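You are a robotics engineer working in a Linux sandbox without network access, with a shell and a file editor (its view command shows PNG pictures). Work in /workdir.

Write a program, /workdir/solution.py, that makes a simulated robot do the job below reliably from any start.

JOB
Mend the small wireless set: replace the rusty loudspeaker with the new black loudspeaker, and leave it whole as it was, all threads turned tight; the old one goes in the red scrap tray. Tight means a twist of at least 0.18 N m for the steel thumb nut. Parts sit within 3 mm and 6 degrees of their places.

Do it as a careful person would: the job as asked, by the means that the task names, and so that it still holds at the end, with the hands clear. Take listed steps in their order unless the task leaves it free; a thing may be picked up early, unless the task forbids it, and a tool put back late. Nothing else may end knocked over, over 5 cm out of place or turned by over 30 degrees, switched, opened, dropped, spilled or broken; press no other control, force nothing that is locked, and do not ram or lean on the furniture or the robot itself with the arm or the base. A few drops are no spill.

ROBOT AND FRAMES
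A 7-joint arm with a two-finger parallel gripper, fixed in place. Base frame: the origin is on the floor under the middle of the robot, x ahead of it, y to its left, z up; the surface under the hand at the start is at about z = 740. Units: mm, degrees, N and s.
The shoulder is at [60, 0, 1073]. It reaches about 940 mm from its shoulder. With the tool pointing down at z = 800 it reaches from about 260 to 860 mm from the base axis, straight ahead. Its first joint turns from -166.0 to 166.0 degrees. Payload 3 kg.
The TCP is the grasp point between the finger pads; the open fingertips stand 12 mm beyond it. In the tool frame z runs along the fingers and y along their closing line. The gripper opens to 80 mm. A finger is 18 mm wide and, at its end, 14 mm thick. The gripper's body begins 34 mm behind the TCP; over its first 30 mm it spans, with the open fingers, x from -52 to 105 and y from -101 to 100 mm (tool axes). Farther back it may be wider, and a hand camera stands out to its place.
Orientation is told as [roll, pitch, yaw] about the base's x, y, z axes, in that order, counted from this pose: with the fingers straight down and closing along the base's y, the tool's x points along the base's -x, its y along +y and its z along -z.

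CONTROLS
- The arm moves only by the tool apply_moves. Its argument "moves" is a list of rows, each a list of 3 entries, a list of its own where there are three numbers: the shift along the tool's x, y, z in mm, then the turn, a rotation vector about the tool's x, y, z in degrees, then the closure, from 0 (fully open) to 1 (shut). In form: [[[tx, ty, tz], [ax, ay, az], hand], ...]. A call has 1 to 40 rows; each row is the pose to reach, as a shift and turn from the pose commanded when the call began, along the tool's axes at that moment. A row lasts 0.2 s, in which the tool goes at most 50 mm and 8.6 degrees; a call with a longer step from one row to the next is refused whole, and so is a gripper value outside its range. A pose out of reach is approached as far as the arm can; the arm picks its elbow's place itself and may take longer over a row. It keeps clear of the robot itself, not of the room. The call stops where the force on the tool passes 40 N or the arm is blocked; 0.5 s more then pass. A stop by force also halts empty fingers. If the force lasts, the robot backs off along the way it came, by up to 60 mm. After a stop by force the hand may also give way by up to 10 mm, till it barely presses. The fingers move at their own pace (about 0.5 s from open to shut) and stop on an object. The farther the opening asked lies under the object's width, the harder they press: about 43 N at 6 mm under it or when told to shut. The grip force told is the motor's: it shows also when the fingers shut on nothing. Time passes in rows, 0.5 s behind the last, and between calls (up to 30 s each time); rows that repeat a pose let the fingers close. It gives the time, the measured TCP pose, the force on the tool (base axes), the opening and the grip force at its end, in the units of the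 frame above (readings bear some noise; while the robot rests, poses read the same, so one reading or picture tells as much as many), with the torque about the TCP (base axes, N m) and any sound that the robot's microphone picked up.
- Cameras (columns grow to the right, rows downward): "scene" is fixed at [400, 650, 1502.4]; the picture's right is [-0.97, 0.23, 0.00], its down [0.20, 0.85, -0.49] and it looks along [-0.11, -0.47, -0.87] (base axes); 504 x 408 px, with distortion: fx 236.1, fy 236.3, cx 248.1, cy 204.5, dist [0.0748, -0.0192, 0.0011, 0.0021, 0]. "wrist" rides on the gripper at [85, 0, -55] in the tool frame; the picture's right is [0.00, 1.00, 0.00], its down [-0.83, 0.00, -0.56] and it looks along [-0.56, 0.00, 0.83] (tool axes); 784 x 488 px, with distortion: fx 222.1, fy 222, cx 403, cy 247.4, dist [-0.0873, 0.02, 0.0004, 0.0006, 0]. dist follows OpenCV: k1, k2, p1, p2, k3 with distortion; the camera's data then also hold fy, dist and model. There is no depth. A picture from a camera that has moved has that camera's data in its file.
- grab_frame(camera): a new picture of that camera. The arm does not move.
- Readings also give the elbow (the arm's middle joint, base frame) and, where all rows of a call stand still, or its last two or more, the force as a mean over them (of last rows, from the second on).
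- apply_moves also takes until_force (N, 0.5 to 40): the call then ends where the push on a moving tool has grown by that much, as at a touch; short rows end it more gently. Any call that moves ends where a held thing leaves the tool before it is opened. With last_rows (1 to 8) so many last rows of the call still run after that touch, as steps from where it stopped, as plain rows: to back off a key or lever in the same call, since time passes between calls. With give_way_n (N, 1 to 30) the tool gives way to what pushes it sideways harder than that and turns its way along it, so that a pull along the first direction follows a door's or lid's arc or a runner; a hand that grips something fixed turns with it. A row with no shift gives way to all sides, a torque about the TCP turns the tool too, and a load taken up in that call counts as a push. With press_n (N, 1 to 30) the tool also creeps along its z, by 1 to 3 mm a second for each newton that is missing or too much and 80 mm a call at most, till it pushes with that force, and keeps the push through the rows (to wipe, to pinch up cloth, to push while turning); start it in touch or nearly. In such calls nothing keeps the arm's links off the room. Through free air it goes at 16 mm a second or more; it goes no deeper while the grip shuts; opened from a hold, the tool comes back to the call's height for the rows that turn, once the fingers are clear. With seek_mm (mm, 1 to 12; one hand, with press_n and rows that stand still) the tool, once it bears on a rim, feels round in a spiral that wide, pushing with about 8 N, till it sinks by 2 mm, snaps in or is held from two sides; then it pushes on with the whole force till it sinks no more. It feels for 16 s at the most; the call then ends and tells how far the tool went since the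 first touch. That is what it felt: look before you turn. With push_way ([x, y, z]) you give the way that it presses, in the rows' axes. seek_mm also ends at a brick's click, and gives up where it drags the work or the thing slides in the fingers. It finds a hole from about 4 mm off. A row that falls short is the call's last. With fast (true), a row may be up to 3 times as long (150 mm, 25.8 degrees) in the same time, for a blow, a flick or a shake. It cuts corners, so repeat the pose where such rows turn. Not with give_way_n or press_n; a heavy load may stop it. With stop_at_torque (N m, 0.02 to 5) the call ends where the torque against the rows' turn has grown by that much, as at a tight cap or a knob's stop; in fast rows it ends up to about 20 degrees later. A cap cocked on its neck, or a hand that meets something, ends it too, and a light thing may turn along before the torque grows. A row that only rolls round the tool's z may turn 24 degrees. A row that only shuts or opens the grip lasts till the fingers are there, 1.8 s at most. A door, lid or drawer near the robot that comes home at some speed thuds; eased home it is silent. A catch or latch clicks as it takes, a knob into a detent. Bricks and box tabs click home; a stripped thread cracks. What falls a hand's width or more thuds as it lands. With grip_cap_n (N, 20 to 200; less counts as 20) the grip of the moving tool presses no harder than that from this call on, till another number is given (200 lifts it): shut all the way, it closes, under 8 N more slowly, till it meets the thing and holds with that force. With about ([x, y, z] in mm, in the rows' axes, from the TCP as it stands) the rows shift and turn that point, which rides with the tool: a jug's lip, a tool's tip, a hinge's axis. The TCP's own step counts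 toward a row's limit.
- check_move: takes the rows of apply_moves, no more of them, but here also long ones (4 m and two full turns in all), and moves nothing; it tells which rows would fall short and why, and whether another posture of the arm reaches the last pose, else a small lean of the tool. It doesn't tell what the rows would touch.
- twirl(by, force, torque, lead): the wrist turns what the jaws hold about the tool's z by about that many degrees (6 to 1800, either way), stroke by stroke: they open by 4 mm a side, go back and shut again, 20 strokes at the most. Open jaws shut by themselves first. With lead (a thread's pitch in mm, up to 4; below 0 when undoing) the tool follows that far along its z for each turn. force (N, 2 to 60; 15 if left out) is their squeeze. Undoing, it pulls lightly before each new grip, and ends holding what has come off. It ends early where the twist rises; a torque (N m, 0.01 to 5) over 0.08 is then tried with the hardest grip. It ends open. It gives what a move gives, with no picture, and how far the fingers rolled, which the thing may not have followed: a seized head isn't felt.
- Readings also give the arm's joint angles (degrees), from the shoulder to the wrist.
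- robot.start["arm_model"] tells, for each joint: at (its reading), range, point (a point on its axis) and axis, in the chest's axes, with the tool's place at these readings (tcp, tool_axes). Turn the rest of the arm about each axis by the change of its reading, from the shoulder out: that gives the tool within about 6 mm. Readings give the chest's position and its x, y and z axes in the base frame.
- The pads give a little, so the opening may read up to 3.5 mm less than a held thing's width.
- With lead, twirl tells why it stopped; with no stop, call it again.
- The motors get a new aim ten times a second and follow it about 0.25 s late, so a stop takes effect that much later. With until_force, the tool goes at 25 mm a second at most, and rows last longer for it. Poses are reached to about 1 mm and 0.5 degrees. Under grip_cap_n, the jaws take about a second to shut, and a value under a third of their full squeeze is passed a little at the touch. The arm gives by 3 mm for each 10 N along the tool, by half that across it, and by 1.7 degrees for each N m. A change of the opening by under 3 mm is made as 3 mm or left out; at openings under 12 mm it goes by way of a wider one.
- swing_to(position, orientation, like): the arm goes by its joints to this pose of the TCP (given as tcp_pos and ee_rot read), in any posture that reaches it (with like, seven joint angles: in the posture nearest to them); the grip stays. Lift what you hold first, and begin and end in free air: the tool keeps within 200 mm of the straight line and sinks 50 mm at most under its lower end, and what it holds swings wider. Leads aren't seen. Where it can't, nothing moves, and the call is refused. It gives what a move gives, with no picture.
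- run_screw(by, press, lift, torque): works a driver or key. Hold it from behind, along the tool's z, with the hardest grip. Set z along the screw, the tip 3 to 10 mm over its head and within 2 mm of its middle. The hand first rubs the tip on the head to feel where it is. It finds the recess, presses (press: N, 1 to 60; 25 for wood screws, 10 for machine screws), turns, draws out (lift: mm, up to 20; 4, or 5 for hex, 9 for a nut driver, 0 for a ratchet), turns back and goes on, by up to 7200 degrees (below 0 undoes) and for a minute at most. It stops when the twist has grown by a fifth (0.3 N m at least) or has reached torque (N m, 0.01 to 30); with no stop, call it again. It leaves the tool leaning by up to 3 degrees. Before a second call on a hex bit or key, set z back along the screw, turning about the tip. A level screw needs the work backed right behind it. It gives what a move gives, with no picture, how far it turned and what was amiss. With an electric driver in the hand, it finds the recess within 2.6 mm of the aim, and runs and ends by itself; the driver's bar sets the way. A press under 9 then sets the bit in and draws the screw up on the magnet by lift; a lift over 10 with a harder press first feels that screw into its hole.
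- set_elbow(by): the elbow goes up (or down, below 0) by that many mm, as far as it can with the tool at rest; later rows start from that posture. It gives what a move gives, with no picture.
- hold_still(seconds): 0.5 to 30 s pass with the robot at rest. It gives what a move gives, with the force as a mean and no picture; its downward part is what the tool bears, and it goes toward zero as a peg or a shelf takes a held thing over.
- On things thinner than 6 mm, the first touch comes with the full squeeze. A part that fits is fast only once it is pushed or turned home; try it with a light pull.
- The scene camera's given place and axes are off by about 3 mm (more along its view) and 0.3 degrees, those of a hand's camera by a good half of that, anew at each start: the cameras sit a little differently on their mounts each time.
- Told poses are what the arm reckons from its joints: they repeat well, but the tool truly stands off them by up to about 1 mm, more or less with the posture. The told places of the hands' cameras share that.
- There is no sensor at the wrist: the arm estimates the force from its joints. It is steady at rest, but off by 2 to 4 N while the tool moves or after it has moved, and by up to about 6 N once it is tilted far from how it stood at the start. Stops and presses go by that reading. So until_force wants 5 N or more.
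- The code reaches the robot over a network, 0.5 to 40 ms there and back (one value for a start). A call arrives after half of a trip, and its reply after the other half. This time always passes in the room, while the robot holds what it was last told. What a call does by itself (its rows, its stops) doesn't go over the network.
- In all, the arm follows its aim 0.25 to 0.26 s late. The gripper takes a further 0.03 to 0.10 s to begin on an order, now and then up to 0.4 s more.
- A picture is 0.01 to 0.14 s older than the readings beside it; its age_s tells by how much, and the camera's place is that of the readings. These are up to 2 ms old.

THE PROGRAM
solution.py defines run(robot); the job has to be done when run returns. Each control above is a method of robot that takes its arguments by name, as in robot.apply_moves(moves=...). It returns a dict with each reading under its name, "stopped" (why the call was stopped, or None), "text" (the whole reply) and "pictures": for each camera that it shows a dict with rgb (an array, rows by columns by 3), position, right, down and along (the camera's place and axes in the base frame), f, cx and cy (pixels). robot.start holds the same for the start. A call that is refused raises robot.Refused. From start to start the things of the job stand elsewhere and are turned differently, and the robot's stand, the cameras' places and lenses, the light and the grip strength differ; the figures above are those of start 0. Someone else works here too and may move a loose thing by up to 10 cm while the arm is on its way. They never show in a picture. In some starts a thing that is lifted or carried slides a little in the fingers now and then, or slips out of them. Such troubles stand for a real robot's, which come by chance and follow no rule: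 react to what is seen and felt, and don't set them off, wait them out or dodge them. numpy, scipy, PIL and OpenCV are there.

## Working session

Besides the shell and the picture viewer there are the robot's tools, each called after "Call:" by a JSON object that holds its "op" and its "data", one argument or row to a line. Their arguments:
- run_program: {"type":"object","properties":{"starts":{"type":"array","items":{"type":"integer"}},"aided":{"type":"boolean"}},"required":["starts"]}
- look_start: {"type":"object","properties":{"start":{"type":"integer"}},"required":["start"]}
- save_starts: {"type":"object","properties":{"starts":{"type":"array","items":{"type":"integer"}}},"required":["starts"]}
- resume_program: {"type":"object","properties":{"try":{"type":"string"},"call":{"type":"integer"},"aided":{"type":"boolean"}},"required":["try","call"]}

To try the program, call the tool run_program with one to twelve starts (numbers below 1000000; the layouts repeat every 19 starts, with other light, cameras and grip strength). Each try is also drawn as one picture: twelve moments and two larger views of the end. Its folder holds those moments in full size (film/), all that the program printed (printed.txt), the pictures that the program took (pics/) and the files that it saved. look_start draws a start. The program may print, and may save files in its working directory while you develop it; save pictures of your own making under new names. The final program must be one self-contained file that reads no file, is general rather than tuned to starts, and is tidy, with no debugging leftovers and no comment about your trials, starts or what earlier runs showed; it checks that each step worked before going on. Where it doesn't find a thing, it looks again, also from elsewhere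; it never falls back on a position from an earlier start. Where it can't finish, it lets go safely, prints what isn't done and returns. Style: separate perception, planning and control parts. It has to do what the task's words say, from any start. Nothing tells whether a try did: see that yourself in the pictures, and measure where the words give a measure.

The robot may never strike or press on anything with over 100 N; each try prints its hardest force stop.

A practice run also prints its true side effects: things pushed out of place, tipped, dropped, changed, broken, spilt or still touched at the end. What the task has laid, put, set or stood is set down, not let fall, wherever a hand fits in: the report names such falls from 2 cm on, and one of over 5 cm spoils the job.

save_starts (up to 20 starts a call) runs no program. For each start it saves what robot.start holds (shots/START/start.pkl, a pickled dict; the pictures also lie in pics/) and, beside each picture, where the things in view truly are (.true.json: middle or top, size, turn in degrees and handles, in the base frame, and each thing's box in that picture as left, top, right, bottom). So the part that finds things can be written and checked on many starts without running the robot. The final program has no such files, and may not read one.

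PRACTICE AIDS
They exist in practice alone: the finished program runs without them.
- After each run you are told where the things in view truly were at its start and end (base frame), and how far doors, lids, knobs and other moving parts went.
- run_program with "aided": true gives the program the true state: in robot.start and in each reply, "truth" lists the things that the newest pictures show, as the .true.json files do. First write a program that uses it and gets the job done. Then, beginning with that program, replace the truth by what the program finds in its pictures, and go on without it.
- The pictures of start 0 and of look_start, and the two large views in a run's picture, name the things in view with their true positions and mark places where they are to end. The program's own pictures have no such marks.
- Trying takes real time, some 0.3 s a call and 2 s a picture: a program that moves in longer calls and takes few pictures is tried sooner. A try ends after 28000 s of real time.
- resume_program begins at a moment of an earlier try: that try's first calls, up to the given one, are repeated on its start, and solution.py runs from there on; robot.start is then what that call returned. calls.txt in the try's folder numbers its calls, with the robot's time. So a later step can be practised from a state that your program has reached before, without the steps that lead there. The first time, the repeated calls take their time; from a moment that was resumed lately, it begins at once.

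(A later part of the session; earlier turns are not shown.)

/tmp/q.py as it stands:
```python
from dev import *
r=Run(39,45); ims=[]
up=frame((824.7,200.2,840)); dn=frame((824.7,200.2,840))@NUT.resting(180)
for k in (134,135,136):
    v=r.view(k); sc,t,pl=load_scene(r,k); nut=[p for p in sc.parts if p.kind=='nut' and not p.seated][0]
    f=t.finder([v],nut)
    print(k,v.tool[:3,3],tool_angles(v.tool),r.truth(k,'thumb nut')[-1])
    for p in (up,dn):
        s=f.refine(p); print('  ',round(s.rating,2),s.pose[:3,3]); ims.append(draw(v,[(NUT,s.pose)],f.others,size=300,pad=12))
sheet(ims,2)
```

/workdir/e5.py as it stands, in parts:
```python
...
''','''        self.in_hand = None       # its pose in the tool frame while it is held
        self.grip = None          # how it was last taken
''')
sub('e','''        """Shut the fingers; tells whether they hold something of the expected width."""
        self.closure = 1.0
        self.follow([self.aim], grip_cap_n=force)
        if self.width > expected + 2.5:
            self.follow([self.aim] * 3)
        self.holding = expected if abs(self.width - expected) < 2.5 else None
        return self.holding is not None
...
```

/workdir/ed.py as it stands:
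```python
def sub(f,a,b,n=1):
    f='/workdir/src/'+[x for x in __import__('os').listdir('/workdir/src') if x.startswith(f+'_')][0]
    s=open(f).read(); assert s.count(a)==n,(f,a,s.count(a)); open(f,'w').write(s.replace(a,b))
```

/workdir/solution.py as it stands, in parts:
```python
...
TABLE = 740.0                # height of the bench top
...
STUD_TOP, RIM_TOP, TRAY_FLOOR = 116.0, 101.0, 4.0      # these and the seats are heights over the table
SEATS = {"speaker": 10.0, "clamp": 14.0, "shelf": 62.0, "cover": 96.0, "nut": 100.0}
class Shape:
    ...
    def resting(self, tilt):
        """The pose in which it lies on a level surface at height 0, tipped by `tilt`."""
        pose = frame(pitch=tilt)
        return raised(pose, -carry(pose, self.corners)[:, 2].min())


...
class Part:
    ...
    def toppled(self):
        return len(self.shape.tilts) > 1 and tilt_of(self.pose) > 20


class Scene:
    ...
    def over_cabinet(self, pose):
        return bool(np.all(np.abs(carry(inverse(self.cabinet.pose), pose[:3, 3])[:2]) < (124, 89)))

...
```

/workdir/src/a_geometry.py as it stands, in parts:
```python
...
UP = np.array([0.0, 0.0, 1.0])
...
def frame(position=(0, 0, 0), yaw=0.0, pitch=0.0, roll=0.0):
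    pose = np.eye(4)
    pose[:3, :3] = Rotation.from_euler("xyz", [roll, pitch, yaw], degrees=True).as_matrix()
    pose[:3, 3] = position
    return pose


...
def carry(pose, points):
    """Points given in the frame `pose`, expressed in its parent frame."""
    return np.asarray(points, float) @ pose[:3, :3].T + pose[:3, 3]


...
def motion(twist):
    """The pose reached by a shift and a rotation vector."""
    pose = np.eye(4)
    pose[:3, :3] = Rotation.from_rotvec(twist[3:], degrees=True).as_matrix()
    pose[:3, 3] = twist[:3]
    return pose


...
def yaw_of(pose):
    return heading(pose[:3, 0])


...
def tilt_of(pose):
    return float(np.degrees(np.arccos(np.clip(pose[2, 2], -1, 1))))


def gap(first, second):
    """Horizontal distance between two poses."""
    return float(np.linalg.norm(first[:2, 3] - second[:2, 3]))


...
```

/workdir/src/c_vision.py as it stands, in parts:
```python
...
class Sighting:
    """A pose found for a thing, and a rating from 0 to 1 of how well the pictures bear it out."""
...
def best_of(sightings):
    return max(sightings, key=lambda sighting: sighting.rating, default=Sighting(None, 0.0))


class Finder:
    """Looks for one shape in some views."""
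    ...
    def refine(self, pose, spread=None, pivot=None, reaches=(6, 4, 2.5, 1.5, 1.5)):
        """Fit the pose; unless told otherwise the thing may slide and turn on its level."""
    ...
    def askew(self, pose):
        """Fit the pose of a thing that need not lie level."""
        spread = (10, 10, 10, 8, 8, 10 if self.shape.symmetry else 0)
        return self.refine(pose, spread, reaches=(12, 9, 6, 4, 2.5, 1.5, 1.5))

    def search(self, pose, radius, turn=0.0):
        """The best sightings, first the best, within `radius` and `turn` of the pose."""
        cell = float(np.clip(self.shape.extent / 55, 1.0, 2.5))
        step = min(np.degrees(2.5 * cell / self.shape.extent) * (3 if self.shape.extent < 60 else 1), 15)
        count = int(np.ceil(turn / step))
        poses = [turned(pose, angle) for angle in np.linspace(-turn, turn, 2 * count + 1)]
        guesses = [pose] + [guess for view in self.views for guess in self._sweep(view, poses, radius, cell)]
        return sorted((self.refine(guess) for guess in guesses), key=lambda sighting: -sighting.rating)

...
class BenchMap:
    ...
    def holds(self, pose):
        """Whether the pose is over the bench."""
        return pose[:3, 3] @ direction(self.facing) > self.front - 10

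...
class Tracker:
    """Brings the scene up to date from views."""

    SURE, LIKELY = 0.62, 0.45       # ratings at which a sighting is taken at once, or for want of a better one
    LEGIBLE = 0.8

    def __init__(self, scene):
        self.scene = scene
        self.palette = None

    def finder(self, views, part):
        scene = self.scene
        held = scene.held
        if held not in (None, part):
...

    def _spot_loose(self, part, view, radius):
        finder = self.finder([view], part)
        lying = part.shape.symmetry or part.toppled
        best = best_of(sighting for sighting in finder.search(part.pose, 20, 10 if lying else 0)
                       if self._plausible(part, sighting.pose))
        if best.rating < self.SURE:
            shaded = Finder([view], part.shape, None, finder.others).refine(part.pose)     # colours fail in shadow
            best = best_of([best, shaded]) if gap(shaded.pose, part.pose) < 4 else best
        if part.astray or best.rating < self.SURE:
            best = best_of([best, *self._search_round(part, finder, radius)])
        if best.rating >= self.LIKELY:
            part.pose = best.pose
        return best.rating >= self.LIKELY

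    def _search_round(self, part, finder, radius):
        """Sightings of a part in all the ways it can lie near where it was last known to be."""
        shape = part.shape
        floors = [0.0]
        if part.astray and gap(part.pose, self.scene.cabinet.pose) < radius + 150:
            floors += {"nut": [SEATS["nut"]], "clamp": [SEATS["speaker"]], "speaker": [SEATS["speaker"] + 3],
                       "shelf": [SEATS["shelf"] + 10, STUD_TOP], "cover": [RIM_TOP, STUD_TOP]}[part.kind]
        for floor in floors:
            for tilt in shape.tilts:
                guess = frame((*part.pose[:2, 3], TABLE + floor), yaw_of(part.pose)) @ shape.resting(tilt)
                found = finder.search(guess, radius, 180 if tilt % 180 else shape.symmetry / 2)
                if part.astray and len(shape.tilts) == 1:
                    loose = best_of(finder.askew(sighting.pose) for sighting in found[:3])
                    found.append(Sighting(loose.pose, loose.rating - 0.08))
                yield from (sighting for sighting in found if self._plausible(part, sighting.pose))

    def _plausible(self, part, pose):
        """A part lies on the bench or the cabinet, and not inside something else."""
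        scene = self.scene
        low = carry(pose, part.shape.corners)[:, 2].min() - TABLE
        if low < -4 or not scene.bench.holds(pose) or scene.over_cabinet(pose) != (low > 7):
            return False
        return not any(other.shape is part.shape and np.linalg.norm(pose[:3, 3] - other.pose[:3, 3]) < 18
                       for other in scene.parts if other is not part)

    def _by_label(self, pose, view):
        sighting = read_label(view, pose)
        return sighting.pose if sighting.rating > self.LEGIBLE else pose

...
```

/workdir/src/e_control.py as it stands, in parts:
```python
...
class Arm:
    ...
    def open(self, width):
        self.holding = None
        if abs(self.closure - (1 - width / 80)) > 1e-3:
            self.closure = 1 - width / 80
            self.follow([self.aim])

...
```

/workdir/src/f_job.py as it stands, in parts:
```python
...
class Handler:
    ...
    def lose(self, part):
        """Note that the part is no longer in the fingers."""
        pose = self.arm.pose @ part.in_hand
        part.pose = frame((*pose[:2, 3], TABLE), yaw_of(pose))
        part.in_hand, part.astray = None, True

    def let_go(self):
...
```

```bash
cd /workdir && cat src/e_control.py && cat src/z_dev.py && cat tests/chaos.py && cat q.py && cat dev.py
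```

```text
# =============================================================================
# Control
# =============================================================================

def fractions(rows):
    """Shares of a move after each row, for a move worth `rows` full rows that starts and ends gently."""
    if rows <= 1:
        return np.ones(1)
    ends = [0.35, 0.7] if rows > 3 else [0.5]
    speeds = np.array(ends + [1.0] * max(0, int(np.ceil(rows - 2 * sum(ends)))) + ends[::-1])
    return np.cumsum(speeds) / speeds.sum()


def along(corners, step, turn):
    """Poses, one a row, on the path through the corners; a row goes at most `step` mm and `turn` degrees."""
    legs = np.array([twist_of(inverse(a) @ b) for a, b in zip(corners, corners[1:])])
    rows = np.maximum(np.linalg.norm(legs[:, :3], axis=1) / step, np.linalg.norm(legs[:, 3:], axis=1) / turn) + 1e-6
    places = np.interp(fractions(rows.sum()) * rows.sum(), np.r_[0, np.cumsum(rows)], np.arange(len(corners)))
    return [corners[k] @ motion(legs[k] * (place - k))
            for place, k in zip(places, np.minimum(places.astype(int), len(legs) - 1))]


def straight(start, end, step=40.0, turn=8.0):
    return along([start, end], step, turn)


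class Arm:
    """Moves the tool to poses given in the base frame."""

    FULL_GRIP = 200
    CLEAR = TABLE + STUD_TOP + 30       # things are carried with their foot at this height

    def __init__(self, robot, kinematics):
        self.robot, self.kinematics = robot, kinematics
        self.reading = robot.start
        self.aim = self.pose            # the pose last commanded
        self.closure = 0.0
        self.holding = None             # the least finger width at which the held part is still there

    @property
    def pose(self):
        return tool_frame(self.reading["tcp_pos"], *self.reading["ee_rot"][::-1])

    @property
    def width(self):
        return self.reading["grip_width"]

    def _take_reading(self, reply):
        """Keep the reply; tells whether the call was stopped or fell short."""
        before, self.reading = self.pose, reply
        miss = twist_of(inverse(self.aim) @ self.pose)
        short = (bool(reply["stopped"]) or np.linalg.norm(miss[3:]) > 4.5
                 or np.linalg.norm(miss[:3]) > 7 + 0.02 * gap(before, self.pose))
        if short:
            self.aim = self.pose
        if self.holding and self.width < self.holding:
            self.holding = None
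            raise Dropped("the part has left the fingers")
        return short

    def follow(self, poses, **options):
        """Go through the poses, one a row; tells whether the last one was reached without a stop."""
        while poses:
            twists = [twist_of(inverse(self.aim) @ pose) for pose in poses[:40]]
            count = next((k for k, twist in enumerate(twists) if np.linalg.norm(twist[3:]) > 170), len(twists))
            rows = [[twist[:3].tolist(), twist[3:].tolist(), self.closure] for twist in twists[:count]]
            self.aim, poses = poses[count - 1], poses[count:]
            if self._take_reading(self.robot.apply_moves(moves=rows, **options)):
                return False
        return True

    def move(self, target, step=30.0):
        """A move through free air."""
        self._pass(straight(self.aim, target, step) + [target])

    def _pass(self, poses):
        if not self.follow(poses):
            raise Trouble("the arm was stopped on its way")

    def feel(self, target, force, step=2.0, **options):
        """A move that ends at a touch; tells whether there was one."""
        return not self.follow(straight(self.aim, target, step, turn=3.0), until_force=force, **options)

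    def settle(self, target, hop=8.0, within=0.3):
        """Come down exactly to the target, making up for the joints' friction by small hops."""
        self.move(raised(target, hop))
        for attempt in range(3):
            if attempt:
                self.aim = self.pose
                self.follow(straight(self.aim, raised(target, hop), 10))
            else:
                self.aim = self.pose
            self.follow(straight(self.aim, target, 10))
            if gap(self.pose, target) < within:
                break
        self.aim = raised(target, self.pose[2, 3] - target[2, 3])

    def travel(self, target, hanging=12.0):
        """Up, across and down to the target, with something `hanging` that far under the TCP."""
        start = self.aim
        if gap(start, target) < 25 and np.linalg.norm(twist_of(inverse(start) @ target)[3:]) < 10:
            return self.move(target, 40)
        height = self.CLEAR + hanging + (0 if self.holding else 45)
        first, last = (raised(pose, max(0, height - pose[2, 3])) for pose in (start, target))
        posture = self.kinematics.posture(last)
        if posture is None:
            last = self.kinematics.drawn_in(last)
            posture = self.kinematics.posture(last, spare=-np.inf)
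        poses = straight(start, first) if first[2, 3] > start[2, 3] + 1 else []
        if not self.holding:
            self._pass(poses)
            poses = []
        if self.holding or not self._swing(last, posture):
            poses += self._arc(first, last, posture)
        if np.linalg.norm(last[:3, 3] - target[:3, 3]) > 1:
            poses += straight(last, target)
        if poses:
            self._pass(poses + [target])

    def _swing(self, target, posture):
        """Go by the joints, which also sets the elbow upright again; tells whether there was a way."""
        try:
            reply = self.robot.swing_to(position=target[:3, 3].tolist(), orientation=tool_angles(target)[::-1].tolist(),
                                        like=posture.tolist())
        except self.robot.Refused:
            return False
        self.aim = target
        if self._take_reading(reply):
            raise Trouble("the arm was stopped on its way")
        return True

    def _arc(self, start, end, posture):
        """A path round the robot's base that stays in reach and within the range of the last joint."""
        postures = self.reading["joint angles"], posture
        ends = np.array([[*self.kinematics.polar(pose[:3, 3]), pose[2, 3], self.kinematics.twist(pose, joints[6]),
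                          *tool_angles(pose)[1:]] for pose, joints in zip((start, end), postures)])

        def between(share):
            radius, bearing, height, twist, pitch, roll = ends[0] + share * (ends[1] - ends[0])
            return tool_frame(self.kinematics.place(radius, bearing, height), bearing - twist, pitch, roll)

        return along([start, *(self.kinematics.drawn_in(between(share)) for share in np.linspace(0, 1, 21)[1:-1]), end],
                     44.0, 8.2)

    def open(self, width):
        self.holding = None
        if abs(self.closure - (1 - width / 80)) > 1e-3:
            self.closure = 1 - width / 80
            self.follow([self.aim])

    def shut(self, expected, force=FULL_GRIP):
        """Shut the fingers; tells whether they hold something of the expected width, or anything if that is None."""
        self.closure = 1.0
        self.follow([self.aim], grip_cap_n=force)
        if expected is None or self.width > expected + 2.5:
            self.follow([self.aim] * 3)
        if expected is None:
            self.holding = 4.0 if self.width > 4 else None
        else:
            self.holding = expected - 5 if abs(self.width - expected) < 2.5 else None
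        return self.holding is not None

    def roll(self, angle, advance=0.0, step=24.0, **options):
        """Turn about the tool's z while advancing along it; returns the angle turned and whether it was stopped."""
        count = max(1, int(np.ceil(abs(angle) / step)))
        before = self.reading["joint angles"][6]
        for done in range(0, count, 40):
            shares = [k / count for k in range(1, min(count - done, 40) + 1)]
            rows = [[[0, 0, advance * share], [0, 0, angle * share], self.closure] for share in shares]
            self.aim = self.aim @ motion((0, 0, advance * shares[-1], 0, 0, angle * shares[-1]))
            if self._take_reading(self.robot.apply_moves(moves=rows, **options)):
                return self.reading["joint angles"][6] - before, True
        return angle, False

    def roll_room(self):
        """How far the tool may roll backward and forward."""
        return self.kinematics.limits[6] + (16, -16) - self.reading["joint angles"][6]




# ---- development logging
import pickle, time, traceback
np.set_printoptions(suppress=True, precision=2, linewidth=220)
TRUE={'nut':'steel thumb nut','cover':'midget back cover','shelf':'plywood shelf','clamp':'white speaker clamp','speaker':'loudspeaker','tray':'red scrap tray','cabinet':'midget radio cabinet'}
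class Tap:
    def __init__(s,r): s.r=r; s.start=r.start; s.Refused=r.Refused; s.n=s.k=0; s.pics=[]; s.last=r.start; s.f=open('calls.log','w'); s.g=open('steps.log','w'); s.job=None; s.truth=[]
    def __getattr__(s,name):
        def call(**kw):
            rep=getattr(s.r,name)(**kw); s.n+=1; s.last={**s.last,**rep}; rep0=rep; rep=s.last; s.truth=rep.get('truth',[])
            o={k:v for k,v in kw.items() if k not in('moves','like','camera','position','orientation')}
            s.f.write(f"{s.n} {name[:5]} {len(kw.get('moves',()))} {o} t{rep['t']} {rep['tcp_pos']} {rep['ee_rot']} F{rep['wrist_force']} T{rep['wrist_torque']} w{rep['grip_width']} J{np.round(rep['joint angles']).astype(int).tolist()} {(rep['stopped'] or '')[:90]}\n"); s.f.flush()
            if name=='apply_moves' and not rep['stopped'] and 'short' in rep0['text']: s.say('!text',rep0['text'][:300].replace('\n',' '))
            if name=='grab_frame':
                m={k:v for k,v in rep.items() if k!='pictures'}; m['pictures']={'wrist':{k:v for k,v in rep['pictures']['wrist'].items() if k!='rgb'}}; j=s.job
                m.update(n=s.n,mount=j.lookout.camera.mount,bench=j.tracker.palette.bench if j.tracker.palette else None,parts=[(p.name,p.pose,p.in_hand,p.seated,p.astray,p.seat) for p in j.scene.parts])
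                s.pics.append(m)
            return rep0
        return call
    def say(s,*a):
        line=f"[{s.n} t{s.last['t']:.0f} p{len(s.pics)-1}] "+' '.join(map(str,a)); s.g.write(line+'\n'); s.g.flush(); s.f.write('   # '+' '.join(map(str,a))+'\n')
        if str(a[0]).startswith('!'):
            s.k+=1
            if s.k<8 or a[0][:2]=='!E': print(line[:130])
    def err(s,part,pose):
        c=carry(pose,(0,0,(part.shape.corners[:,2].max())/2))
        if part.kind=='cabinet': T=[t for t in s.truth if t['name']==TRUE['cabinet']]
        else: T=[t for t in s.truth if TRUE[part.kind] in t['name'] and 'centre' in t and 'goal' not in t['name']]
        if not T: return ''
        t=min(T,key=lambda t:np.linalg.norm(c-t['centre'])); tc=np.array(t['centre'])
        if part.kind=='cabinet': tc=tc+7*direction(t['yaw']+90)
        return f"err{np.round(c-tc,1)} dyaw{wrap(yaw_of(pose)-t['yaw'],part.shape.symmetry or 360) if part.shape.symmetry or part.kind=='speaker' else 0:.1f} tilt{tilt_of(pose):.1f}/{t['tilt']}"
real_run=run
def run(robot):
    tap=Tap(robot); R=[]
    def hook(cls,name,after=None,before=None):
        f=getattr(cls,name)
        def g(self,*a,**k):
            if before: before(self,*a)
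            r=f(self,*a,**k)
            if after: after(r,self,*a)
            return r
        setattr(cls,name,g)
    hook(Job,'__init__',lambda r,j,*a:setattr(tap,'job',j))
    hook(Finder,'refine',lambda r,*a:R.append(r.rating))
    def top():
        v=f"{max(R):.2f}/{len(R)}" if R else ''; R.clear(); return v
    clr=lambda *a:R.clear()
    cab=lambda t:(t.scene.cabinet.pose[:2,3],round(yaw_of(t.scene.cabinet.pose),2),tap.err(t.scene.cabinet,t.scene.cabinet.pose)[:22])
    hook(Tracker,'_spot_loose',lambda r,t,p,*a:tap.say(' loose',p.name,r,top(),p.pose[:3,3],tap.err(p,p.pose)),clr)
    hook(Tracker,'on_seat',lambda r,t,p,*a:tap.say(' seat',p.name,r,top(),twist_of(inverse(t.scene.seat_of(p))@p.pose),tap.err(p,p.pose)),clr)
    hook(Tracker,'spot_cabinet',lambda r,t,*a:tap.say('  cab',r,top(),*cab(t)),clr)
    hook(Tracker,'follow_cabinet',lambda r,t,*a:tap.say('  cab+',top(),*cab(t)),clr)
    H={}
    def held(r,t,v):
        p=t.scene.held; d=twist_of(inverse(H[0])@p.in_hand)
        tap.say('!slid' if np.abs(d).max()>3 else ' held',p.name,top(),p.in_hand[:3,3],'d',d.round(1),'w',tap.job.arm.width,tap.err(p,v.tool@p.in_hand))
    hook(Tracker,'measure_held',held,lambda t,v:(R.clear(),H.update({0:t.scene.held.in_hand})))
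    hook(Lookout,'_scan',lambda r,j,v,sh,*a:tap.say(' scan',sh.name,top(),len(v),r[:3,3],round(yaw_of(r),1)),clr)
    hook(WristCamera,'calibrate',lambda r,c,*a:tap.say(' calib',round(r.rating,2),twist_of(inverse(c.told_mount)@c.mount),r.pose[:3,3]))
    N=[0]
    hook(Arm,'settle',lambda r,a,t,*x:(N.__setitem__(0,N[0]+1),tap.say(' settle',a.pose[:3,3]-t[:3,3])))
    hook(Handler,'_thread',lambda r,h,*a:N[0]>1 and tap.say('!probes',h.scene.held.name,N[0]),lambda *a:N.__setitem__(0,0))
    hook(Arm,'shut',lambda r,a,*x:r or tap.say('!shut missed',a.width))
    hook(Handler,'_tighten',lambda r,a,*x:tap.say(' tighten',r))
    hook(Handler,'_reach_for',lambda r,h,p,t:r or tap.say('!reach again',p.name,p.pose[:3,3].round()))
    hook(BenchMap,'__init__',lambda r,b,*a:pickle.dump({k:v for k,v in b.__dict__.items() if k!='points'},open('bench.pkl','wb')))
    for c,ns in((Job,('put_aside','fit','scrap','fasten','regroup','inspect')),(Handler,('take','park','insert','screw_down','lay_in_tray')),(Lookout,('search',))):
        for n in ns: hook(c,n,None,lambda j,*a,n=n:tap.say(n.upper(),a[0].name if a and hasattr(a[0],'name') else ''))
    hook(Handler,'_lower',lambda r,h,p:tap.say(' lower' if r else '!lower',r,p.spot[:3,3],'tilt',round(tilt_of(p.attitude)),'dz',round(h.arm.pose[2,3]-p.tool(h.scene.held)[2,3],1)))
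    def trouble(self,*a): Exception.__init__(self,*a); tap.say('!TROUBLE',*a,tap.last['tcp_pos'])
    Trouble.__init__=trouble
    t0=time.process_time()
    try: main(Job(tap),tap) if 'main' in globals() else real_run(tap)
    except Exception: tap.say('!EXCEPTION'); print(traceback.format_exc()[-500:])
    tap.say('!END cpu',round(time.process_time()-t0)); cam=tap.job.lookout.camera
    pickle.dump(dict(start={k:v for k,v in robot.start.items() if k!='pictures'},told=cam.told_mount,mount=cam.mount,pics=tap.pics),open('meta.pkl','wb'))

def main(job,tap):
    rng=np.random.default_rng(); raw=tap.r; RATE=1/330; JAM=0.3; left=[4]
    class Chaos:
        start=raw.start; Refused=raw.Refused
        def __getattr__(s,n): return getattr(raw,n)
        def apply_moves(s,moves,**k):
            j=tap.job; p=j.scene.held
            if p is not None and j.arm.holding and moves[0][2]==1.0 and left[0] and rng.random()<len(moves)*RATE:
                i=int(rng.integers(len(moves))); c=max(0,1-(j.arm.width+9)/80); left[0]-=1
                m=[r if n<i else [r[0],r[1],c] for n,r in enumerate(moves[:i+3])]
                rep=raw.apply_moves(moves=m,**k)
                rep=raw.apply_moves(moves=[[[0,0,0],[0,0,0],1.0]]); rep['stopped']='the held thing left the tool'
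                tap.say('!CHAOS',p.name,np.round(carry(inverse(j.scene.cabinet.pose),np.array(rep['tcp_pos']))),'w',rep['grip_width'])
                return rep
            return raw.apply_moves(moves=moves,**k)
    tap.r=Chaos()
    f=Handler._loosen; want=[rng.random()<JAM]
    def loosen(h,nut):
        arm=h.arm
        if want[0]:
            want[0]=False
            for k in range(10):
                for j in range(2):
                    arm.reading=tap.apply_moves(moves=[[[0,0,a/360],[0,0,a],1.0] for _ in range(6) for a in (-10,-33,-33,-10,13,13)]+[[[0,0,0],[0,0,0],1.0]])
                arm.aim=arm.pose; h.lookout.look(); T=[t for t in tap.truth if 'thumb nut' in t['name'] and 'goal' not in t['name']]; C=[t for t in tap.truth if 'radio cabinet' in t['name']]
                s=int(wrap(min(T,key=lambda t:np.linalg.norm(nut.pose[:2,3]-t['centre'][:2]))['yaw']-C[0]['yaw']))
                if abs(s)>40: break
            tap.say('!JAM',s)
        return f(h,nut)
    Handler._loosen=loosen
    real_run(tap)
from dev import *
for st,ks in ((40,(44,45,46,47)),(42,(54,))):
  r=Run(39,st)
  for k in ks:
    v=r.view(k); sc,t,pl=load_scene(r,k); part=[p for p in sc.parts if p.kind=='shelf'][0]; f=t.finder([v],part); T=r.truth(k,'shelf')[0]
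    for floor in (0,45):
        t0=time.time(); g=frame((*part.pose[:2,3],TABLE+floor),yaw_of(part.pose)); found=f.search(g,130,180); t1=time.time()
        def rep(s): return f"{s.rating:.2f} e{np.round(carry(s.pose,UP*17)-T['centre'])} tilt{tilt_of(s.pose):.0f} low{carry(s.pose,SHELF.corners)[:,2].min()-TABLE:.0f}"
        a=best_of(f.askew(s.pose) for s in found[:3])
        b=best_of(f.askew(s.pose@motion((0,0,0,*tip,0))) for s in found[:2] for tip in ((25,0),(-25,0),(0,25),(0,-25)))
        c=f.askew(best_of([a,b]).pose)
        print(st,k,floor,rep(found[0]),'|',rep(a),'|',rep(b),'|',rep(c),round(t1-t0,1),round(time.time()-t1,1))
import json,pickle,glob,sys,time
exec(''.join(open(f).read() for f in sorted(glob.glob('/workdir/src/[a-d]_*.py'))))
np.set_printoptions(suppress=True, precision=2, linewidth=200)
def loadpic(path):
    c=json.load(open(path[:-4]+'.json')); c['rgb']=cv2.imread(path)[...,::-1].copy(); return c
_st=pickle.load(open('/workdir/shots/14/start.pkl','rb'))
M14=inverse(tool_frame(_st['tcp_pos'],*_st['ee_rot'][::-1]))@camera_pose(_st['pictures']['wrist'])
def old(name,width=80,fix=np.zeros(6)):
    r,n=name.split('/'); p=loadpic(f'/workdir/runs/{r}_start14/pics/{n}_wrist.png'); cam=camera_pose(p); tool=cam@inverse(M14)
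    return View(p,cam@motion(fix),tool,[(hand_shape(width),tool)])
def draw(view,items,others=(),sc=2,crop=True,gain=1.3,pad=25,size=None):
    P=[]
    for shape,pose in items:
        t=Trace(view,shape,pose,1.5,others); px=view.project(carry(pose,t.points)); m=t.misses(view.lens,inverse(view.camera)@pose)
        P+=[(p,(0,255,0) if abs(e)<.7 and tr>.5 else (0,0,255)) for p,e,tr in zip(px,m,t.trust)]
    im=np.clip(view.image[...,::-1]*gain,0,255).astype(np.uint8); lo=np.zeros(2,int); hi=view.lens.size
    if crop and P:
        A=np.array([p for p,_ in P]); lo=np.maximum(A.min(0)-pad,0).astype(int); hi=np.minimum(A.max(0)+pad,hi).astype(int)
    if size: sc=min(size/(hi-lo))
    im=cv2.resize(im[lo[1]:hi[1],lo[0]:hi[0]],None,fx=sc,fy=sc,interpolation=cv2.INTER_CUBIC)
    for p,c in P: cv2.circle(im,tuple((((p-lo+.5)*sc-.5)*8).astype(int)),8,c,-1,cv2.LINE_AA,3)
    return im
def sheet(ims,cols=2,out='/workdir/v/a.png'):
    H=max(i.shape[0] for i in ims); W=max(i.shape[1] for i in ims)
    ims=[cv2.copyMakeBorder(i,0,H-i.shape[0]+3,0,W-i.shape[1]+3,0) for i in ims]
    while len(ims)%cols: ims.append(ims[0]*0)
    cv2.imwrite(out,np.vstack([np.hstack(ims[r:r+cols]) for r in range(0,len(ims),cols)]))
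def dims(make,D,keys,obs,spread=(5,5,0,0,0,5),it=4,mount=None):
    """obs: list of (views,pose,others). joint fit of dims and poses (and mount)."""
    D=dict(D); obs=[list(o) for o in obs]; spread=np.array(spread,float); fr=np.flatnonzero(spread)
    from scipy.optimize import least_squares
    fix=np.zeros(6)
    for reach in [5,3,2]+[1.5]*it:
        sh=make(D); T=[]
        for k,(views,pose,others) in enumerate(obs):
            for v in views:
                t=Trace(v,sh,pose,reach,others); eye=carry(inverse(pose),v.eye)
                G=[]
                for key in keys:
                    s2=make({**D,key:D[key]+1e-5}); hid=Shape.hides; Shape.hides=lambda s,e,p,g:np.zeros(len(p),bool)
                    a=sh.outline(eye)[:,:3]; b=s2.outline(eye)[:,:3]; Shape.hides=hid
                    if len(a)!=len(b): G.append(t.points*0); continue
                    idx=np.argmin(np.linalg.norm(t.points[:,None]-a[None],axis=2),1); G.append((b-a)[idx]/1e-5)
                T.append((k,v,t,np.array(G).reshape(len(keys),len(t.points),3)))
        n=len(keys)
        def f(x):
            r=[]
            for k,v,t,G in T:
                tw=np.zeros(6); tw[fr]=x[n+6+k*len(fr):n+6+(k+1)*len(fr)]
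                P=carry(inverse(v.camera@motion(x[n:n+6] if mount else np.zeros(6)))@obs[k][1]@motion(tw),t.points+np.tensordot(x[:n],G,1))
                r.append(((v.lens.project(P)-t.found)*t.normals).sum(1)*np.sqrt(t.trust*t.weight/6))
            return np.concatenate(r+[x*0.01])
        s=least_squares(f,np.zeros(n+6+len(fr)*len(obs)),loss='cauchy',f_scale=.25*reach); x=s.x
        for i,key in enumerate(keys): D[key]+=x[i]
        for k in range(len(obs)):
            tw=np.zeros(6); tw[fr]=x[n+6+k*len(fr):n+6+(k+1)*len(fr)]; obs[k][1]=obs[k][1]@motion(tw)
        if mount:
            for v in {id(v):v for _,v,_,_ in T}.values(): v.camera=v.camera@motion(x[n:n+6])
            fix=twist_of(motion(fix)@motion(x[n:n+6]))
    print({k:round(float(D[k]),2) for k in keys},'med',round(np.median(abs(s.fun)),3),'fix',fix if mount else '')
    for o in obs: print('   ',o[1][:3,3],round(yaw_of(o[1]),2),round(tilt_of(o[1]),2))
    return D,[o[1] for o in obs],fix

class Run:
    def __init__(s,n,st="*"):
        s.dir=glob.glob(f'/workdir/runs/{int(n):03d}_start{st}')[0]; s.meta=pickle.load(open(s.dir+'/meta.pkl','rb')); s.pics=s.meta['pics']
        s.files=[f for f in sorted(glob.glob(s.dir+'/pics/*_wrist.png'),key=lambda f:int(f.split('/')[-1].split('_')[0]))][-len(s.pics):]
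        s.palette=Palette(np.ones((1,3))); b=[p['bench'] for p in s.pics if p['bench'] is not None]
        if b: s.palette.bench=b[0]
        else: s.palette=None
    def view(s,k,mount=None):
        m=s.pics[k]; p=dict(m['pictures']['wrist']); p['rgb']=cv2.imread(s.files[k])[...,::-1].copy()
        tool=camera_pose(p)@inverse(s.meta['told'])
        return View(p,tool@(s.meta['mount'] if mount is None else mount),tool,[(hand_shape(round(m['grip_width'])),tool)])
    def truth(s,k,name=''): return [t for t in s.pics[k].get('truth',[]) if name in t['name']]
    def show(s,ks,cols=2,sc=1,out='/workdir/v/a.png'):
        ims=[]
        for k in ks:
            im=cv2.resize(cv2.imread(s.files[k]),None,fx=sc,fy=sc,interpolation=cv2.INTER_AREA); cv2.putText(im,str(k),(5,20),0,.7,(0,255,255),2); ims.append(im)
        sheet(ims,cols,out)

def load_scene(r,k,bench_from=None):
    sc=Scene(); sh={'cabinet':CABINET,'back cover':COVER,'thumb nut':NUT,'new loudspeaker':NEW_SPEAKER,'old loudspeaker':OLD_SPEAKER,'scrap tray':TRAY,'shelf':SHELF,'clamp':CLAMP}
    for p in r.pics[k]['parts']:
        q=sc.add(p[0],sh[p[0]],p[1]); q.in_hand=p[2]; q.seated=p[3]
        if len(p)>4: q.astray,q.seat=p[4],p[5]
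        elif q.seated: q.seat=inverse(sc.parts[0].pose)@q.pose
    g=lambda n:next((p for p in sc.parts if p.name==n),None)
    sc.cabinet,sc.cover,sc.tray=g('cabinet'),g('back cover'),g('scrap tray')
    try:
        b=BenchMap.__new__(BenchMap); b.__dict__.update(pickle.load(open(r.dir+'/bench.pkl','rb')))
        b.points=np.stack(np.broadcast_arrays(*np.meshgrid(b.AXIS,b.AXIS),TABLE),axis=-1); sc.bench=b
    except FileNotFoundError:
        sc.bench=BenchMap([r.view(i) for i in range(3)],r.palette,[(p.shape,p.pose) for p in sc.parts if p.kind in('cabinet','tray') or p.name[:3]=='new'])
    t=Tracker(sc); t.palette=r.palette
    return sc,t,Planner(sc,Kinematics(r.meta['start']))
```

```bash
cd /workdir && cat src/a_geometry.py; nproc; free -g
```

```text
"""Replace the loudspeaker of the small wireless set.

The set is taken apart (two thumb nuts, back cover, shelf, two clamps), the
parts are parked on free table, the loudspeakers are swapped and everything is
put back in reverse order.  Units are mm, degrees and N; poses are 4 x 4
matrices in the base frame.

Sections: geometry, shapes, the scene, perception, planning, control, the job.
"""
from functools import cached_property, lru_cache
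from itertools import product

import cv2
import numpy as np
from scipy.spatial import ConvexHull
from scipy.spatial.transform import Rotation


# =============================================================================
# Geometry
# =============================================================================

UP = np.array([0.0, 0.0, 1.0])
FINGERS_DOWN = np.diag([-1.0, 1.0, -1.0, 1.0])


def frame(position=(0, 0, 0), yaw=0.0, pitch=0.0, roll=0.0):
    pose = np.eye(4)
    pose[:3, :3] = Rotation.from_euler("xyz", [roll, pitch, yaw], degrees=True).as_matrix()
    pose[:3, 3] = position
    return pose


def tool_frame(position, yaw, pitch=0.0, roll=0.0):
    return frame(position, yaw, pitch, roll) @ FINGERS_DOWN


def inverse(pose):
    result = np.eye(4)
    result[:3, :3] = pose[:3, :3].T
    result[:3, 3] = -pose[:3, :3].T @ pose[:3, 3]
    return result


def carry(pose, points):
    """Points given in the frame `pose`, expressed in its parent frame."""
    return np.asarray(points, float) @ pose[:3, :3].T + pose[:3, 3]


def shifted(pose, offset):
    result = pose.copy()
    result[:3, 3] += offset
    return result


def raised(pose, height):
    return shifted(pose, UP * height)


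def motion(twist):
    """The pose reached by a shift and a rotation vector."""
    pose = np.eye(4)
    pose[:3, :3] = Rotation.from_rotvec(twist[3:], degrees=True).as_matrix()
    pose[:3, 3] = twist[:3]
    return pose


def moved(pose, twist, pivot):
    """The pose after a motion told in the frame `pivot`."""
    return pivot @ motion(twist) @ inverse(pivot) @ pose


def turned(pose, angle):
    """The pose turned about the vertical through its origin."""
    return moved(pose, (0, 0, 0, 0, 0, angle), frame(pose[:3, 3]))


def leaning(tool, angle):
    """The tool pose with its pitch raised by the angle."""
    return tool @ motion((0, 0, 0, 0, angle, 0))


def twist_of(pose):
    return np.r_[pose[:3, 3], Rotation.from_matrix(pose[:3, :3]).as_rotvec(degrees=True)]


def wrap(angle, period=360.0):
    return (angle + period / 2) % period - period / 2


def heading(vector):
    return float(np.degrees(np.arctan2(vector[1], vector[0])))


def direction(angle):
    return np.array([np.cos(np.radians(angle)), np.sin(np.radians(angle)), 0.0])


def yaw_of(pose):
    return heading(pose[:3, 0])


def tool_angles(pose):
    """Yaw, pitch and roll of a tool pose."""
    return Rotation.from_matrix((pose @ FINGERS_DOWN)[:3, :3]).as_euler("xyz", degrees=True)[::-1]


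def tilt_of(pose):
    return float(np.degrees(np.arccos(np.clip(pose[2, 2], -1, 1))))


def gap(first, second):
    """Horizontal distance between two poses."""
    return float(np.linalg.norm(first[:2, 3] - second[:2, 3]))


def ramp(value, zero, one):
    return np.clip((value - zero) / (one - zero), 0, 1)


def unit(vectors):
    return vectors / np.maximum(np.linalg.norm(vectors, axis=-1, keepdims=True), 1e-9)


class Solid:
    """A convex body."""

    def __init__(self, points):
        points = np.asarray(points, float)
        hull = ConvexHull(points)
        self.corners = points[hull.vertices]
        self.planes = np.unique(hull.equations.round(4), axis=0)

    @classmethod
    def box(cls, xs, ys, zs):
        return cls([(x, y, z) for x in xs for y in ys for z in zs])

    @classmethod
    def round(cls, *levels, at=(0, 0)):
        """A body of revolution through the (radius, z) pairs."""
        return cls([radius * direction(angle) + (*at, z)
                    for radius, z in levels for angle in range(0, 360, 18)])

    def distance(self, points):
        """A lower bound of the distance to each point, negative inside."""
        return (points @ self.planes[:, :3].T + self.planes[:, 3]).max(axis=-1)

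    def hides(self, eye, points, grow):
        """Whether the body, grown by `grow`, stands between the eye and each point."""
        near = self.planes[:, :3] @ eye + self.planes[:, 3] - grow
        far = points @ self.planes[:, :3].T + self.planes[:, 3] - grow
        cut = near / np.where(near == far, 1e-9, near - far)
        enter = np.where((near > 0) & (far <= 0), cut, 0).max(axis=1)
        leave = np.where((near <= 0) & (far > 0), cut, 1).min(axis=1)
        return (enter < leave) & ~((near > 0) & (far > 0)).any(axis=1)


2
               total        used        free      shared  buff/cache   available
Mem:               3           0           3           0           0           3
Swap:              0           0           0
```

```bash
cd /workdir && cp -r src src_bak_0710 && cat > e1.py <<'EOF'
from ed import sub
sub('b','''        self.grip = None          # how it was last taken

''','''        self.grip = None          # how it was last taken
        self.views = []           # in which it was seen lying astray

    @property
    def small(self):
        return len(self.shape.tilts) > 1

''')
sub('b','''        return len(self.shape.tilts) > 1 and tilt_of(self.pose) > 20
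''','''        return self.small and tilt_of(self.pose) > 20

    @property
    def propped(self):
        """Whether a large part leans or lies on something other than the bench."""
        return not self.small and (tilt_of(self.pose) > 3 or self.pose[2, 3] > TABLE + 7)
''')
sub('c','''    def search(self, pose, radius, turn=0.0):
        """The best sightings''','''    def leaning(self, sightings):
        """Fit the pose of a thing that may lean steeply, from sightings of it as if it lay level."""
        tips = ((0, 0), (25, 0), (-25, 0), (0, 25), (0, -25))
        best = best_of(self.askew(sighting.pose @ motion((0, 0, 0, *tip, 0))) for sighting in sightings for tip in tips)
        return self.askew(best.pose)

    def search(self, pose, radius, turn=0.0):
        """The best sightings''')
old=open('src/c_vision.py').read()
a=old.index('    def _spot_loose('); b=old.index('    def _by_label(')
new='''    def _spot_loose(self, part, view, radius):
        finder = self.finder([view], part)
        found = finder.search(part.pose, 20, 10 if part.shape.symmetry or part.toppled else 0)
        if part.astray and part.propped:
            found.append(finder.askew(part.pose))
        found = [sighting for sighting in found if self._plausible(part, sighting)]
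        if best_of(found).rating < self.SURE:
            shaded = Finder([view], part.shape, None, finder.others).refine(part.pose)     # colours fail in shadow
            found += [shaded] if gap(shaded.pose, part.pose) < 4 else []
        enough = self.SURE if not part.astray else np.inf if part.small else self.PLAIN
        further = self._search_round(part, finder, radius)
        while best_of(found).rating < enough and (more := next(further, None)) is not None:
            found += [sighting for sighting in more if self._plausible(part, sighting)]
        if best_of(found).rating < self.LIKELY:
            return False
        part.pose = (self._by_all_views(part, view, found) if part.astray and part.small else best_of(found)).pose
        return True

    def _search_round(self, part, finder, radius):
        """Lists of sightings, one for each way in which a part can lie near where it was last known to be."""
        shape = part.shape
        floors = [0.0]
        if part.astray and gap(part.pose, self.scene.cabinet.pose) < radius + 150:
            floors += {"nut": [SEATS["nut"]], "clamp": [SEATS["speaker"]], "speaker": [SEATS["speaker"] + 3],
                       "shelf": [SEATS["shelf"] + 10, STUD_TOP], "cover": [RIM_TOP, STUD_TOP]}[part.kind]
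        fallen = part.astray and not part.small
        for floor, tilt in product(floors + [45.0] * fallen, shape.tilts):
            guess = frame((*part.pose[:2, 3], TABLE + floor), yaw_of(part.pose)) @ shape.resting(tilt)
            found = finder.search(guess, radius, 180 if tilt % 180 else shape.symmetry / 2)
            yield found
            if fallen:
                leaning = finder.leaning(found[:2])
                yield [Sighting(leaning.pose, leaning.rating - 0.08)]

    def _plausible(self, part, sighting):
        """A part lies on the bench or the cabinet unless it shows clearly elsewhere, and not where its twin is."""
        scene, pose = self.scene, sighting.pose
        low = carry(pose, part.shape.corners)[:, 2].min() - TABLE
        if low < -4 or not scene.bench.holds(pose):
            return False
        if scene.over_cabinet(pose) != (low > 7) and (part.small or sighting.rating < self.SURE):
            return False
        return not any(other.shape is part.shape and np.linalg.norm(pose[:3, 3] - other.pose[:3, 3]) < 18
                       for other in scene.parts if other is not part)

    def _by_all_views(self, part, view, sightings):
        """From above a small part looks much the same either way up, so earlier views of it help to decide."""
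        def apart(first, second):
            return np.linalg.norm(carry(first, UP * 8) - carry(second, UP * 8))

        best = best_of(sightings)
        part.views = [*part.views[-3:], view] if apart(best.pose, part.pose) < 10 else [view]
        finder = self.finder(part.views, part)
        rivals = [rival for rival in sightings if apart(rival.pose, best.pose) < 10 and rival.rating > best.rating - 0.15]
        return max(rivals, key=lambda rival: rival.rating + len(part.views) * finder.refine(rival.pose).rating)

'''
open('src/c_vision.py','w').write(old[:a]+new+old[b:])
sub('c','''    SURE, LIKELY = 0.62, 0.45       # ratings at which a sighting is taken at once, or for want of a better one
''','''    SURE, LIKELY = 0.62, 0.45       # ratings at which a sighting is taken at once, or for want of a better one
    PLAIN = 0.8                     # rating at which even a fallen part is not sought further
''')
sub('f','''        part.in_hand, part.astray = None, True
''','''        part.in_hand, part.astray, part.views = None, True, []
''')
EOF
python3 e1.py; cat ed.py; grep -n "thumb nut" runs/039_start45/steps.log | sed -n 1,60p | cut -c1-170
```

```text
def sub(f,a,b,n=1):
    f='/workdir/src/'+[x for x in __import__('os').listdir('/workdir/src') if x.startswith(f+'_')][0]
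    s=open(f).read(); assert s.count(a)==n,(f,a,s.count(a)); open(f,'w').write(s.replace(a,b))
6:[28 t37 p8] PUT_ASIDE thumb nut
7:[28 t37 p8] TAKE thumb nut
9:[31 t51 p9]  seat thumb nut True 0.85/3 [0.24 0.31 0.75 0.   0.   0.  ] err[-0.1 -1.1  0.3] dyaw0.0 tilt0.0/0
11:[33 t53 p10]  seat thumb nut True 0.90/3 [-0.05  0.16  1.02  0.    0.    0.  ] err[-0.5 -1.2  0.5] dyaw0.0 tilt0.0/0
13:[40 t63 p11]  seat thumb nut True 0.89/3 [0.07 0.15 1.39 0.   0.   0.  ] err[ 0.6 -1.4  0.9] dyaw0.0 tilt0.0/0
15:[46 t72 p12]  seat thumb nut True 0.88/3 [0.2  0.05 2.25 0.   0.   0.  ] err[ 0.7 -1.2  0.7] dyaw0.0 tilt0.0/0
17:[52 t82 p13]  seat thumb nut True 0.83/3 [0.06 0.1  3.03 0.   0.   0.  ] err[ 0.4 -1.   0.5] dyaw0.0 tilt0.0/0
19:[58 t91 p14]  seat thumb nut True 0.86/3 [0.23 0.06 3.47 0.   0.   0.  ] err[ 0.3 -0.8  1. ] dyaw0.0 tilt0.0/0
21:[64 t100 p15]  seat thumb nut True 0.83/3 [0.01 0.   4.69 0.   0.   0.  ] err[ 0.5 -0.9  1.2] dyaw0.0 tilt0.0/0
23:[70 t109 p16]  seat thumb nut True 0.83/3 [0.11 0.04 5.27 0.   0.   0.  ] err[ 0.3 -0.7  0.8] dyaw0.0 tilt0.0/0
25:[76 t118 p17]  seat thumb nut True 0.87/3 [ 0.08 -0.04  6.1   0.    0.    0.  ] err[ 0.8 -1.2  0.6] dyaw0.0 tilt0.0/0
27:[82 t127 p18]  seat thumb nut True 0.87/3 [0.43 0.12 7.   0.   0.   0.  ] err[ 0.3 -0.5  1.5] dyaw0.0 tilt0.0/0
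28:[88 t136 p19]  held thumb nut 0.83/1 [ 0.91 -0.19 14.85] d [ 0.6  0.7 -0.4  0.2 -0.2  0. ] w 25.2 err[ 0.4 -1.3  0.8] dyaw0.0 tilt0.1/0
30:[90 t141 p20]  held thumb nut 0.80/1 [ 1.05 -0.29 14.91] d [ 0.1  0.2 -0.1  0.2 -0.3  0. ] w 25.2 err[ 0.7 -1.   1.8] dyaw0.0 tilt0.2/0
32:[95 t148 p21]  loose thumb nut True 0.86/5 [639.6   29.46 740.  ] err[-0.4 -0.5  0.5] dyaw0.0 tilt0.0/0
33:[95 t148 p21] PUT_ASIDE thumb nut
34:[95 t148 p21] TAKE thumb nut
36:[98 t152 p22]  seat thumb nut True 0.90/3 [-0.06  0.18  1.3   0.    0.    0.  ] err[-0.3 -1.7  0.8] dyaw0.0 tilt0.0/0
38:[100 t154 p23]  seat thumb nut True 0.72/3 [-0.14  0.28  0.85  0.    0.    0.  ] err[-0.1 -1.5  0.4] dyaw0.0 tilt0.0/0
40:[107 t165 p24]  seat thumb nut True 0.85/3 [-0.06  0.21  1.31  0.    0.    0.  ] err[ 0.2 -1.4  0.8] dyaw0.0 tilt0.0/0
42:[113 t176 p25]  seat thumb nut True 0.86/3 [-0.02  0.15  2.22  0.    0.    0.  ] err[ 0.2 -0.9  0.7] dyaw0.0 tilt0.0/0
44:[119 t185 p26]  seat thumb nut True 0.80/3 [-0.46  0.33  3.18  0.    0.    0.  ] err[ 0.  -0.2  0.7] dyaw0.0 tilt0.0/0
46:[125 t194 p27]  seat thumb nut True 0.80/3 [-0.3   0.26  3.51  0.    0.    0.  ] err[-0.5 -1.2  1. ] dyaw0.0 tilt0.0/0
48:[131 t203 p28]  seat thumb nut True 0.81/3 [-0.3   0.25  4.72  0.    0.    0.  ] err[ 0.  -1.3  1.2] dyaw0.0 tilt0.0/0
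50:[137 t212 p29]  seat thumb nut True 0.79/3 [-0.35  0.06  5.45  0.    0.    0.  ] err[-0.3 -1.4  1. ] dyaw0.0 tilt0.0/0
52:[143 t221 p30]  seat thumb nut True 0.81/3 [-0.16  0.2   5.96  0.    0.    0.  ] err[ 0.  -0.3  0.5] dyaw0.0 tilt0.0/0
54:[149 t230 p31]  seat thumb nut True 0.79/3 [-0.18  0.08  6.98  0.    0.    0.  ] err[-0.1 -0.8  1.5] dyaw0.0 tilt0.0/0
55:[155 t238 p32]  held thumb nut 0.79/1 [-0.14 -0.23 14.39] d [-0.2  0.2  0.1 -0.   0.1 -0. ] w 24.9 err[-0.3 -1.6  1.1] dyaw0.0 tilt0.3/0
57:[157 t242 p33]  held thumb nut 0.76/12 [ 0.19 -0.23 14.24] d [0.3 0.1 0.1 0.  0.  0. ] w 24.9 err[ 0.  -1.5  1.2] dyaw0.0 tilt0.4/0
59:[162 t249 p34]  loose thumb nut True 0.86/5 [578.33 110.49 740.  ] err[-0.7 -0.5  0.5] dyaw0.0 tilt0.0/0
226:[442 t683 p107] FASTEN thumb nut
227:[442 t683 p107] FIT thumb nut
228:[442 t683 p107] TAKE thumb nut
229:[446 t688 p108]  loose thumb nut True 0.83/5 [640.41  29.22 740.  ] err[ 0.4 -0.8  0.5] dyaw0.0 tilt0.0/0
230:[448 t689 p109]  loose thumb nut False 0.31/26 [640.41  29.22 740.  ] err[-33.6  41.2   0.5] dyaw0.0 tilt0.0/0
231:[448 t689 p109] SEARCH thumb nut
232:[452 t696 p110]  loose thumb nut True 0.88/26 [673.19 -13.23 740.  ] err[-0.8 -1.2  0.5] dyaw0.0 tilt0.0/0
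233:[452 t696 p110] !reach again thumb nut [673. -13. 740.]
234:[456 t707 p111]  loose thumb nut True 0.82/5 [673.34 -12.79 740.  ] err[-0.7 -0.8  0.5] dyaw0.0 tilt0.0/0
235:[458 t709 p112]  loose thumb nut True 0.87/5 [673.92 -12.55 740.  ] err[-0.1 -0.5  0.5] dyaw0.0 tilt0.0/0
236:[463 t714 p113]  held thumb nut 0.82/1 [-1.69 -0.28 14.35] d [ 0.8  0.7  0.5 -0.2  0.1  0. ] w 24.9 err[ 1.3 -1.2  0.1] dyaw0.0 tilt0.4/0
238:[465 t719 p114]  held thumb nut 0.80/1 [-1.33 -0.32 14.08] d [-0.2 -0.3  0.3  0.  -0.  -0. ] w 24.9 err[ 0.2 -0.8  0.2] dyaw0.0 tilt0.1/0
240:[467 t720 p115]  held thumb nut 0.79/1 [-1.04 -0.25 13.88] d [-0.2 -0.2  0.2 -0.1  0.   0. ] w 24.9 err[ 0.8 -0.8  0.8] dyaw0.0 tilt0.1/0
243:[478 t732 p116]  seat thumb nut True 0.86/3 [ 0.1  -0.29  6.5   0.    0.    0.  ] err[-0.2 -0.8 -0. ] dyaw0.0 tilt0.0/0
244:[478 t732 p116] SCREW_DOWN thumb nut
246:[481 t734 p117]  seat thumb nut True 0.83/3 [0.34 0.29 7.   0.   0.   0.  ] err[-0.2 -1.1  0.5] dyaw0.0 tilt0.0/0
248:[483 t736 p118]  seat thumb nut True 0.87/3 [-0.19  0.28  6.68  0.    0.    0.  ] err[-0.3 -0.7  0.2] dyaw0.0 tilt0.0/0
250:[490 t747 p119]  seat thumb nut True 0.87/3 [-0.04 -0.09  6.69  0.    0.    0.  ] err[-0.2 -0.9  1.2] dyaw0.0 tilt0.0/0
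252:[496 t758 p120]  seat thumb nut True 0.91/3 [0.06 0.03 5.74 0.   0.   0.  ] err[ 0.  -0.9  1.2] dyaw0.0 tilt0.0/0
254:[502 t768 p121]  seat thumb nut True 0.86/3 [ 0.04 -0.17  5.1   0.    0.    0.  ] err[-0.4 -1.   0.6] dyaw0.0 tilt0.0/0
256:[508 t779 p122]  seat thumb nut True 0.89/3 [ 0.03 -0.05  4.13  0.    0.    0.  ] err[-0.1 -1.1  0.6] dyaw0.0 tilt0.0/0
258:[514 t789 p123]  seat thumb nut True 0.88/3 [ 0.04 -0.07  3.79  0.    0.    0.  ] err[-0.6 -1.   1.3] dyaw0.0 tilt0.0/0
260:[520 t800 p124]  seat thumb nut True 0.86/3 [0.06 0.03 2.77 0.   0.   0.  ] err[-0.1 -1.   1.3] dyaw0.0 tilt0.0/0
262:[526 t809 p125]  seat thumb nut True 0.89/3 [ 0.06 -0.12  2.    0.    0.    0.  ] err[-0.3 -1.1  0.5] dyaw0.0 tilt0.0/0
264:[532 t819 p126]  seat thumb nut True 0.88/3 [-0.   -0.01  1.32  0.    0.    0.  ] err[-0.2 -1.3  0.8] dyaw0.0 tilt0.0/0
266:[538 t825 p127]  seat thumb nut True 0.86/3 [ 0.14 -0.11  1.02  0.    0.    0.  ] err[-0.1 -1.2  0.5] dyaw0.0 tilt0.0/0
268:[550 t840 p128]  seat thumb nut True 0.83/3 [-0.04 -0.02  1.05  0.    0.    0.  ] err[-0.1 -1.   0.6] dyaw0.0 tilt0.0/0
269:[550 t840 p128] FASTEN thumb nut
270:[550 t840 p128] FIT thumb nut
271:[550 t840 p128] TAKE thumb nut
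```

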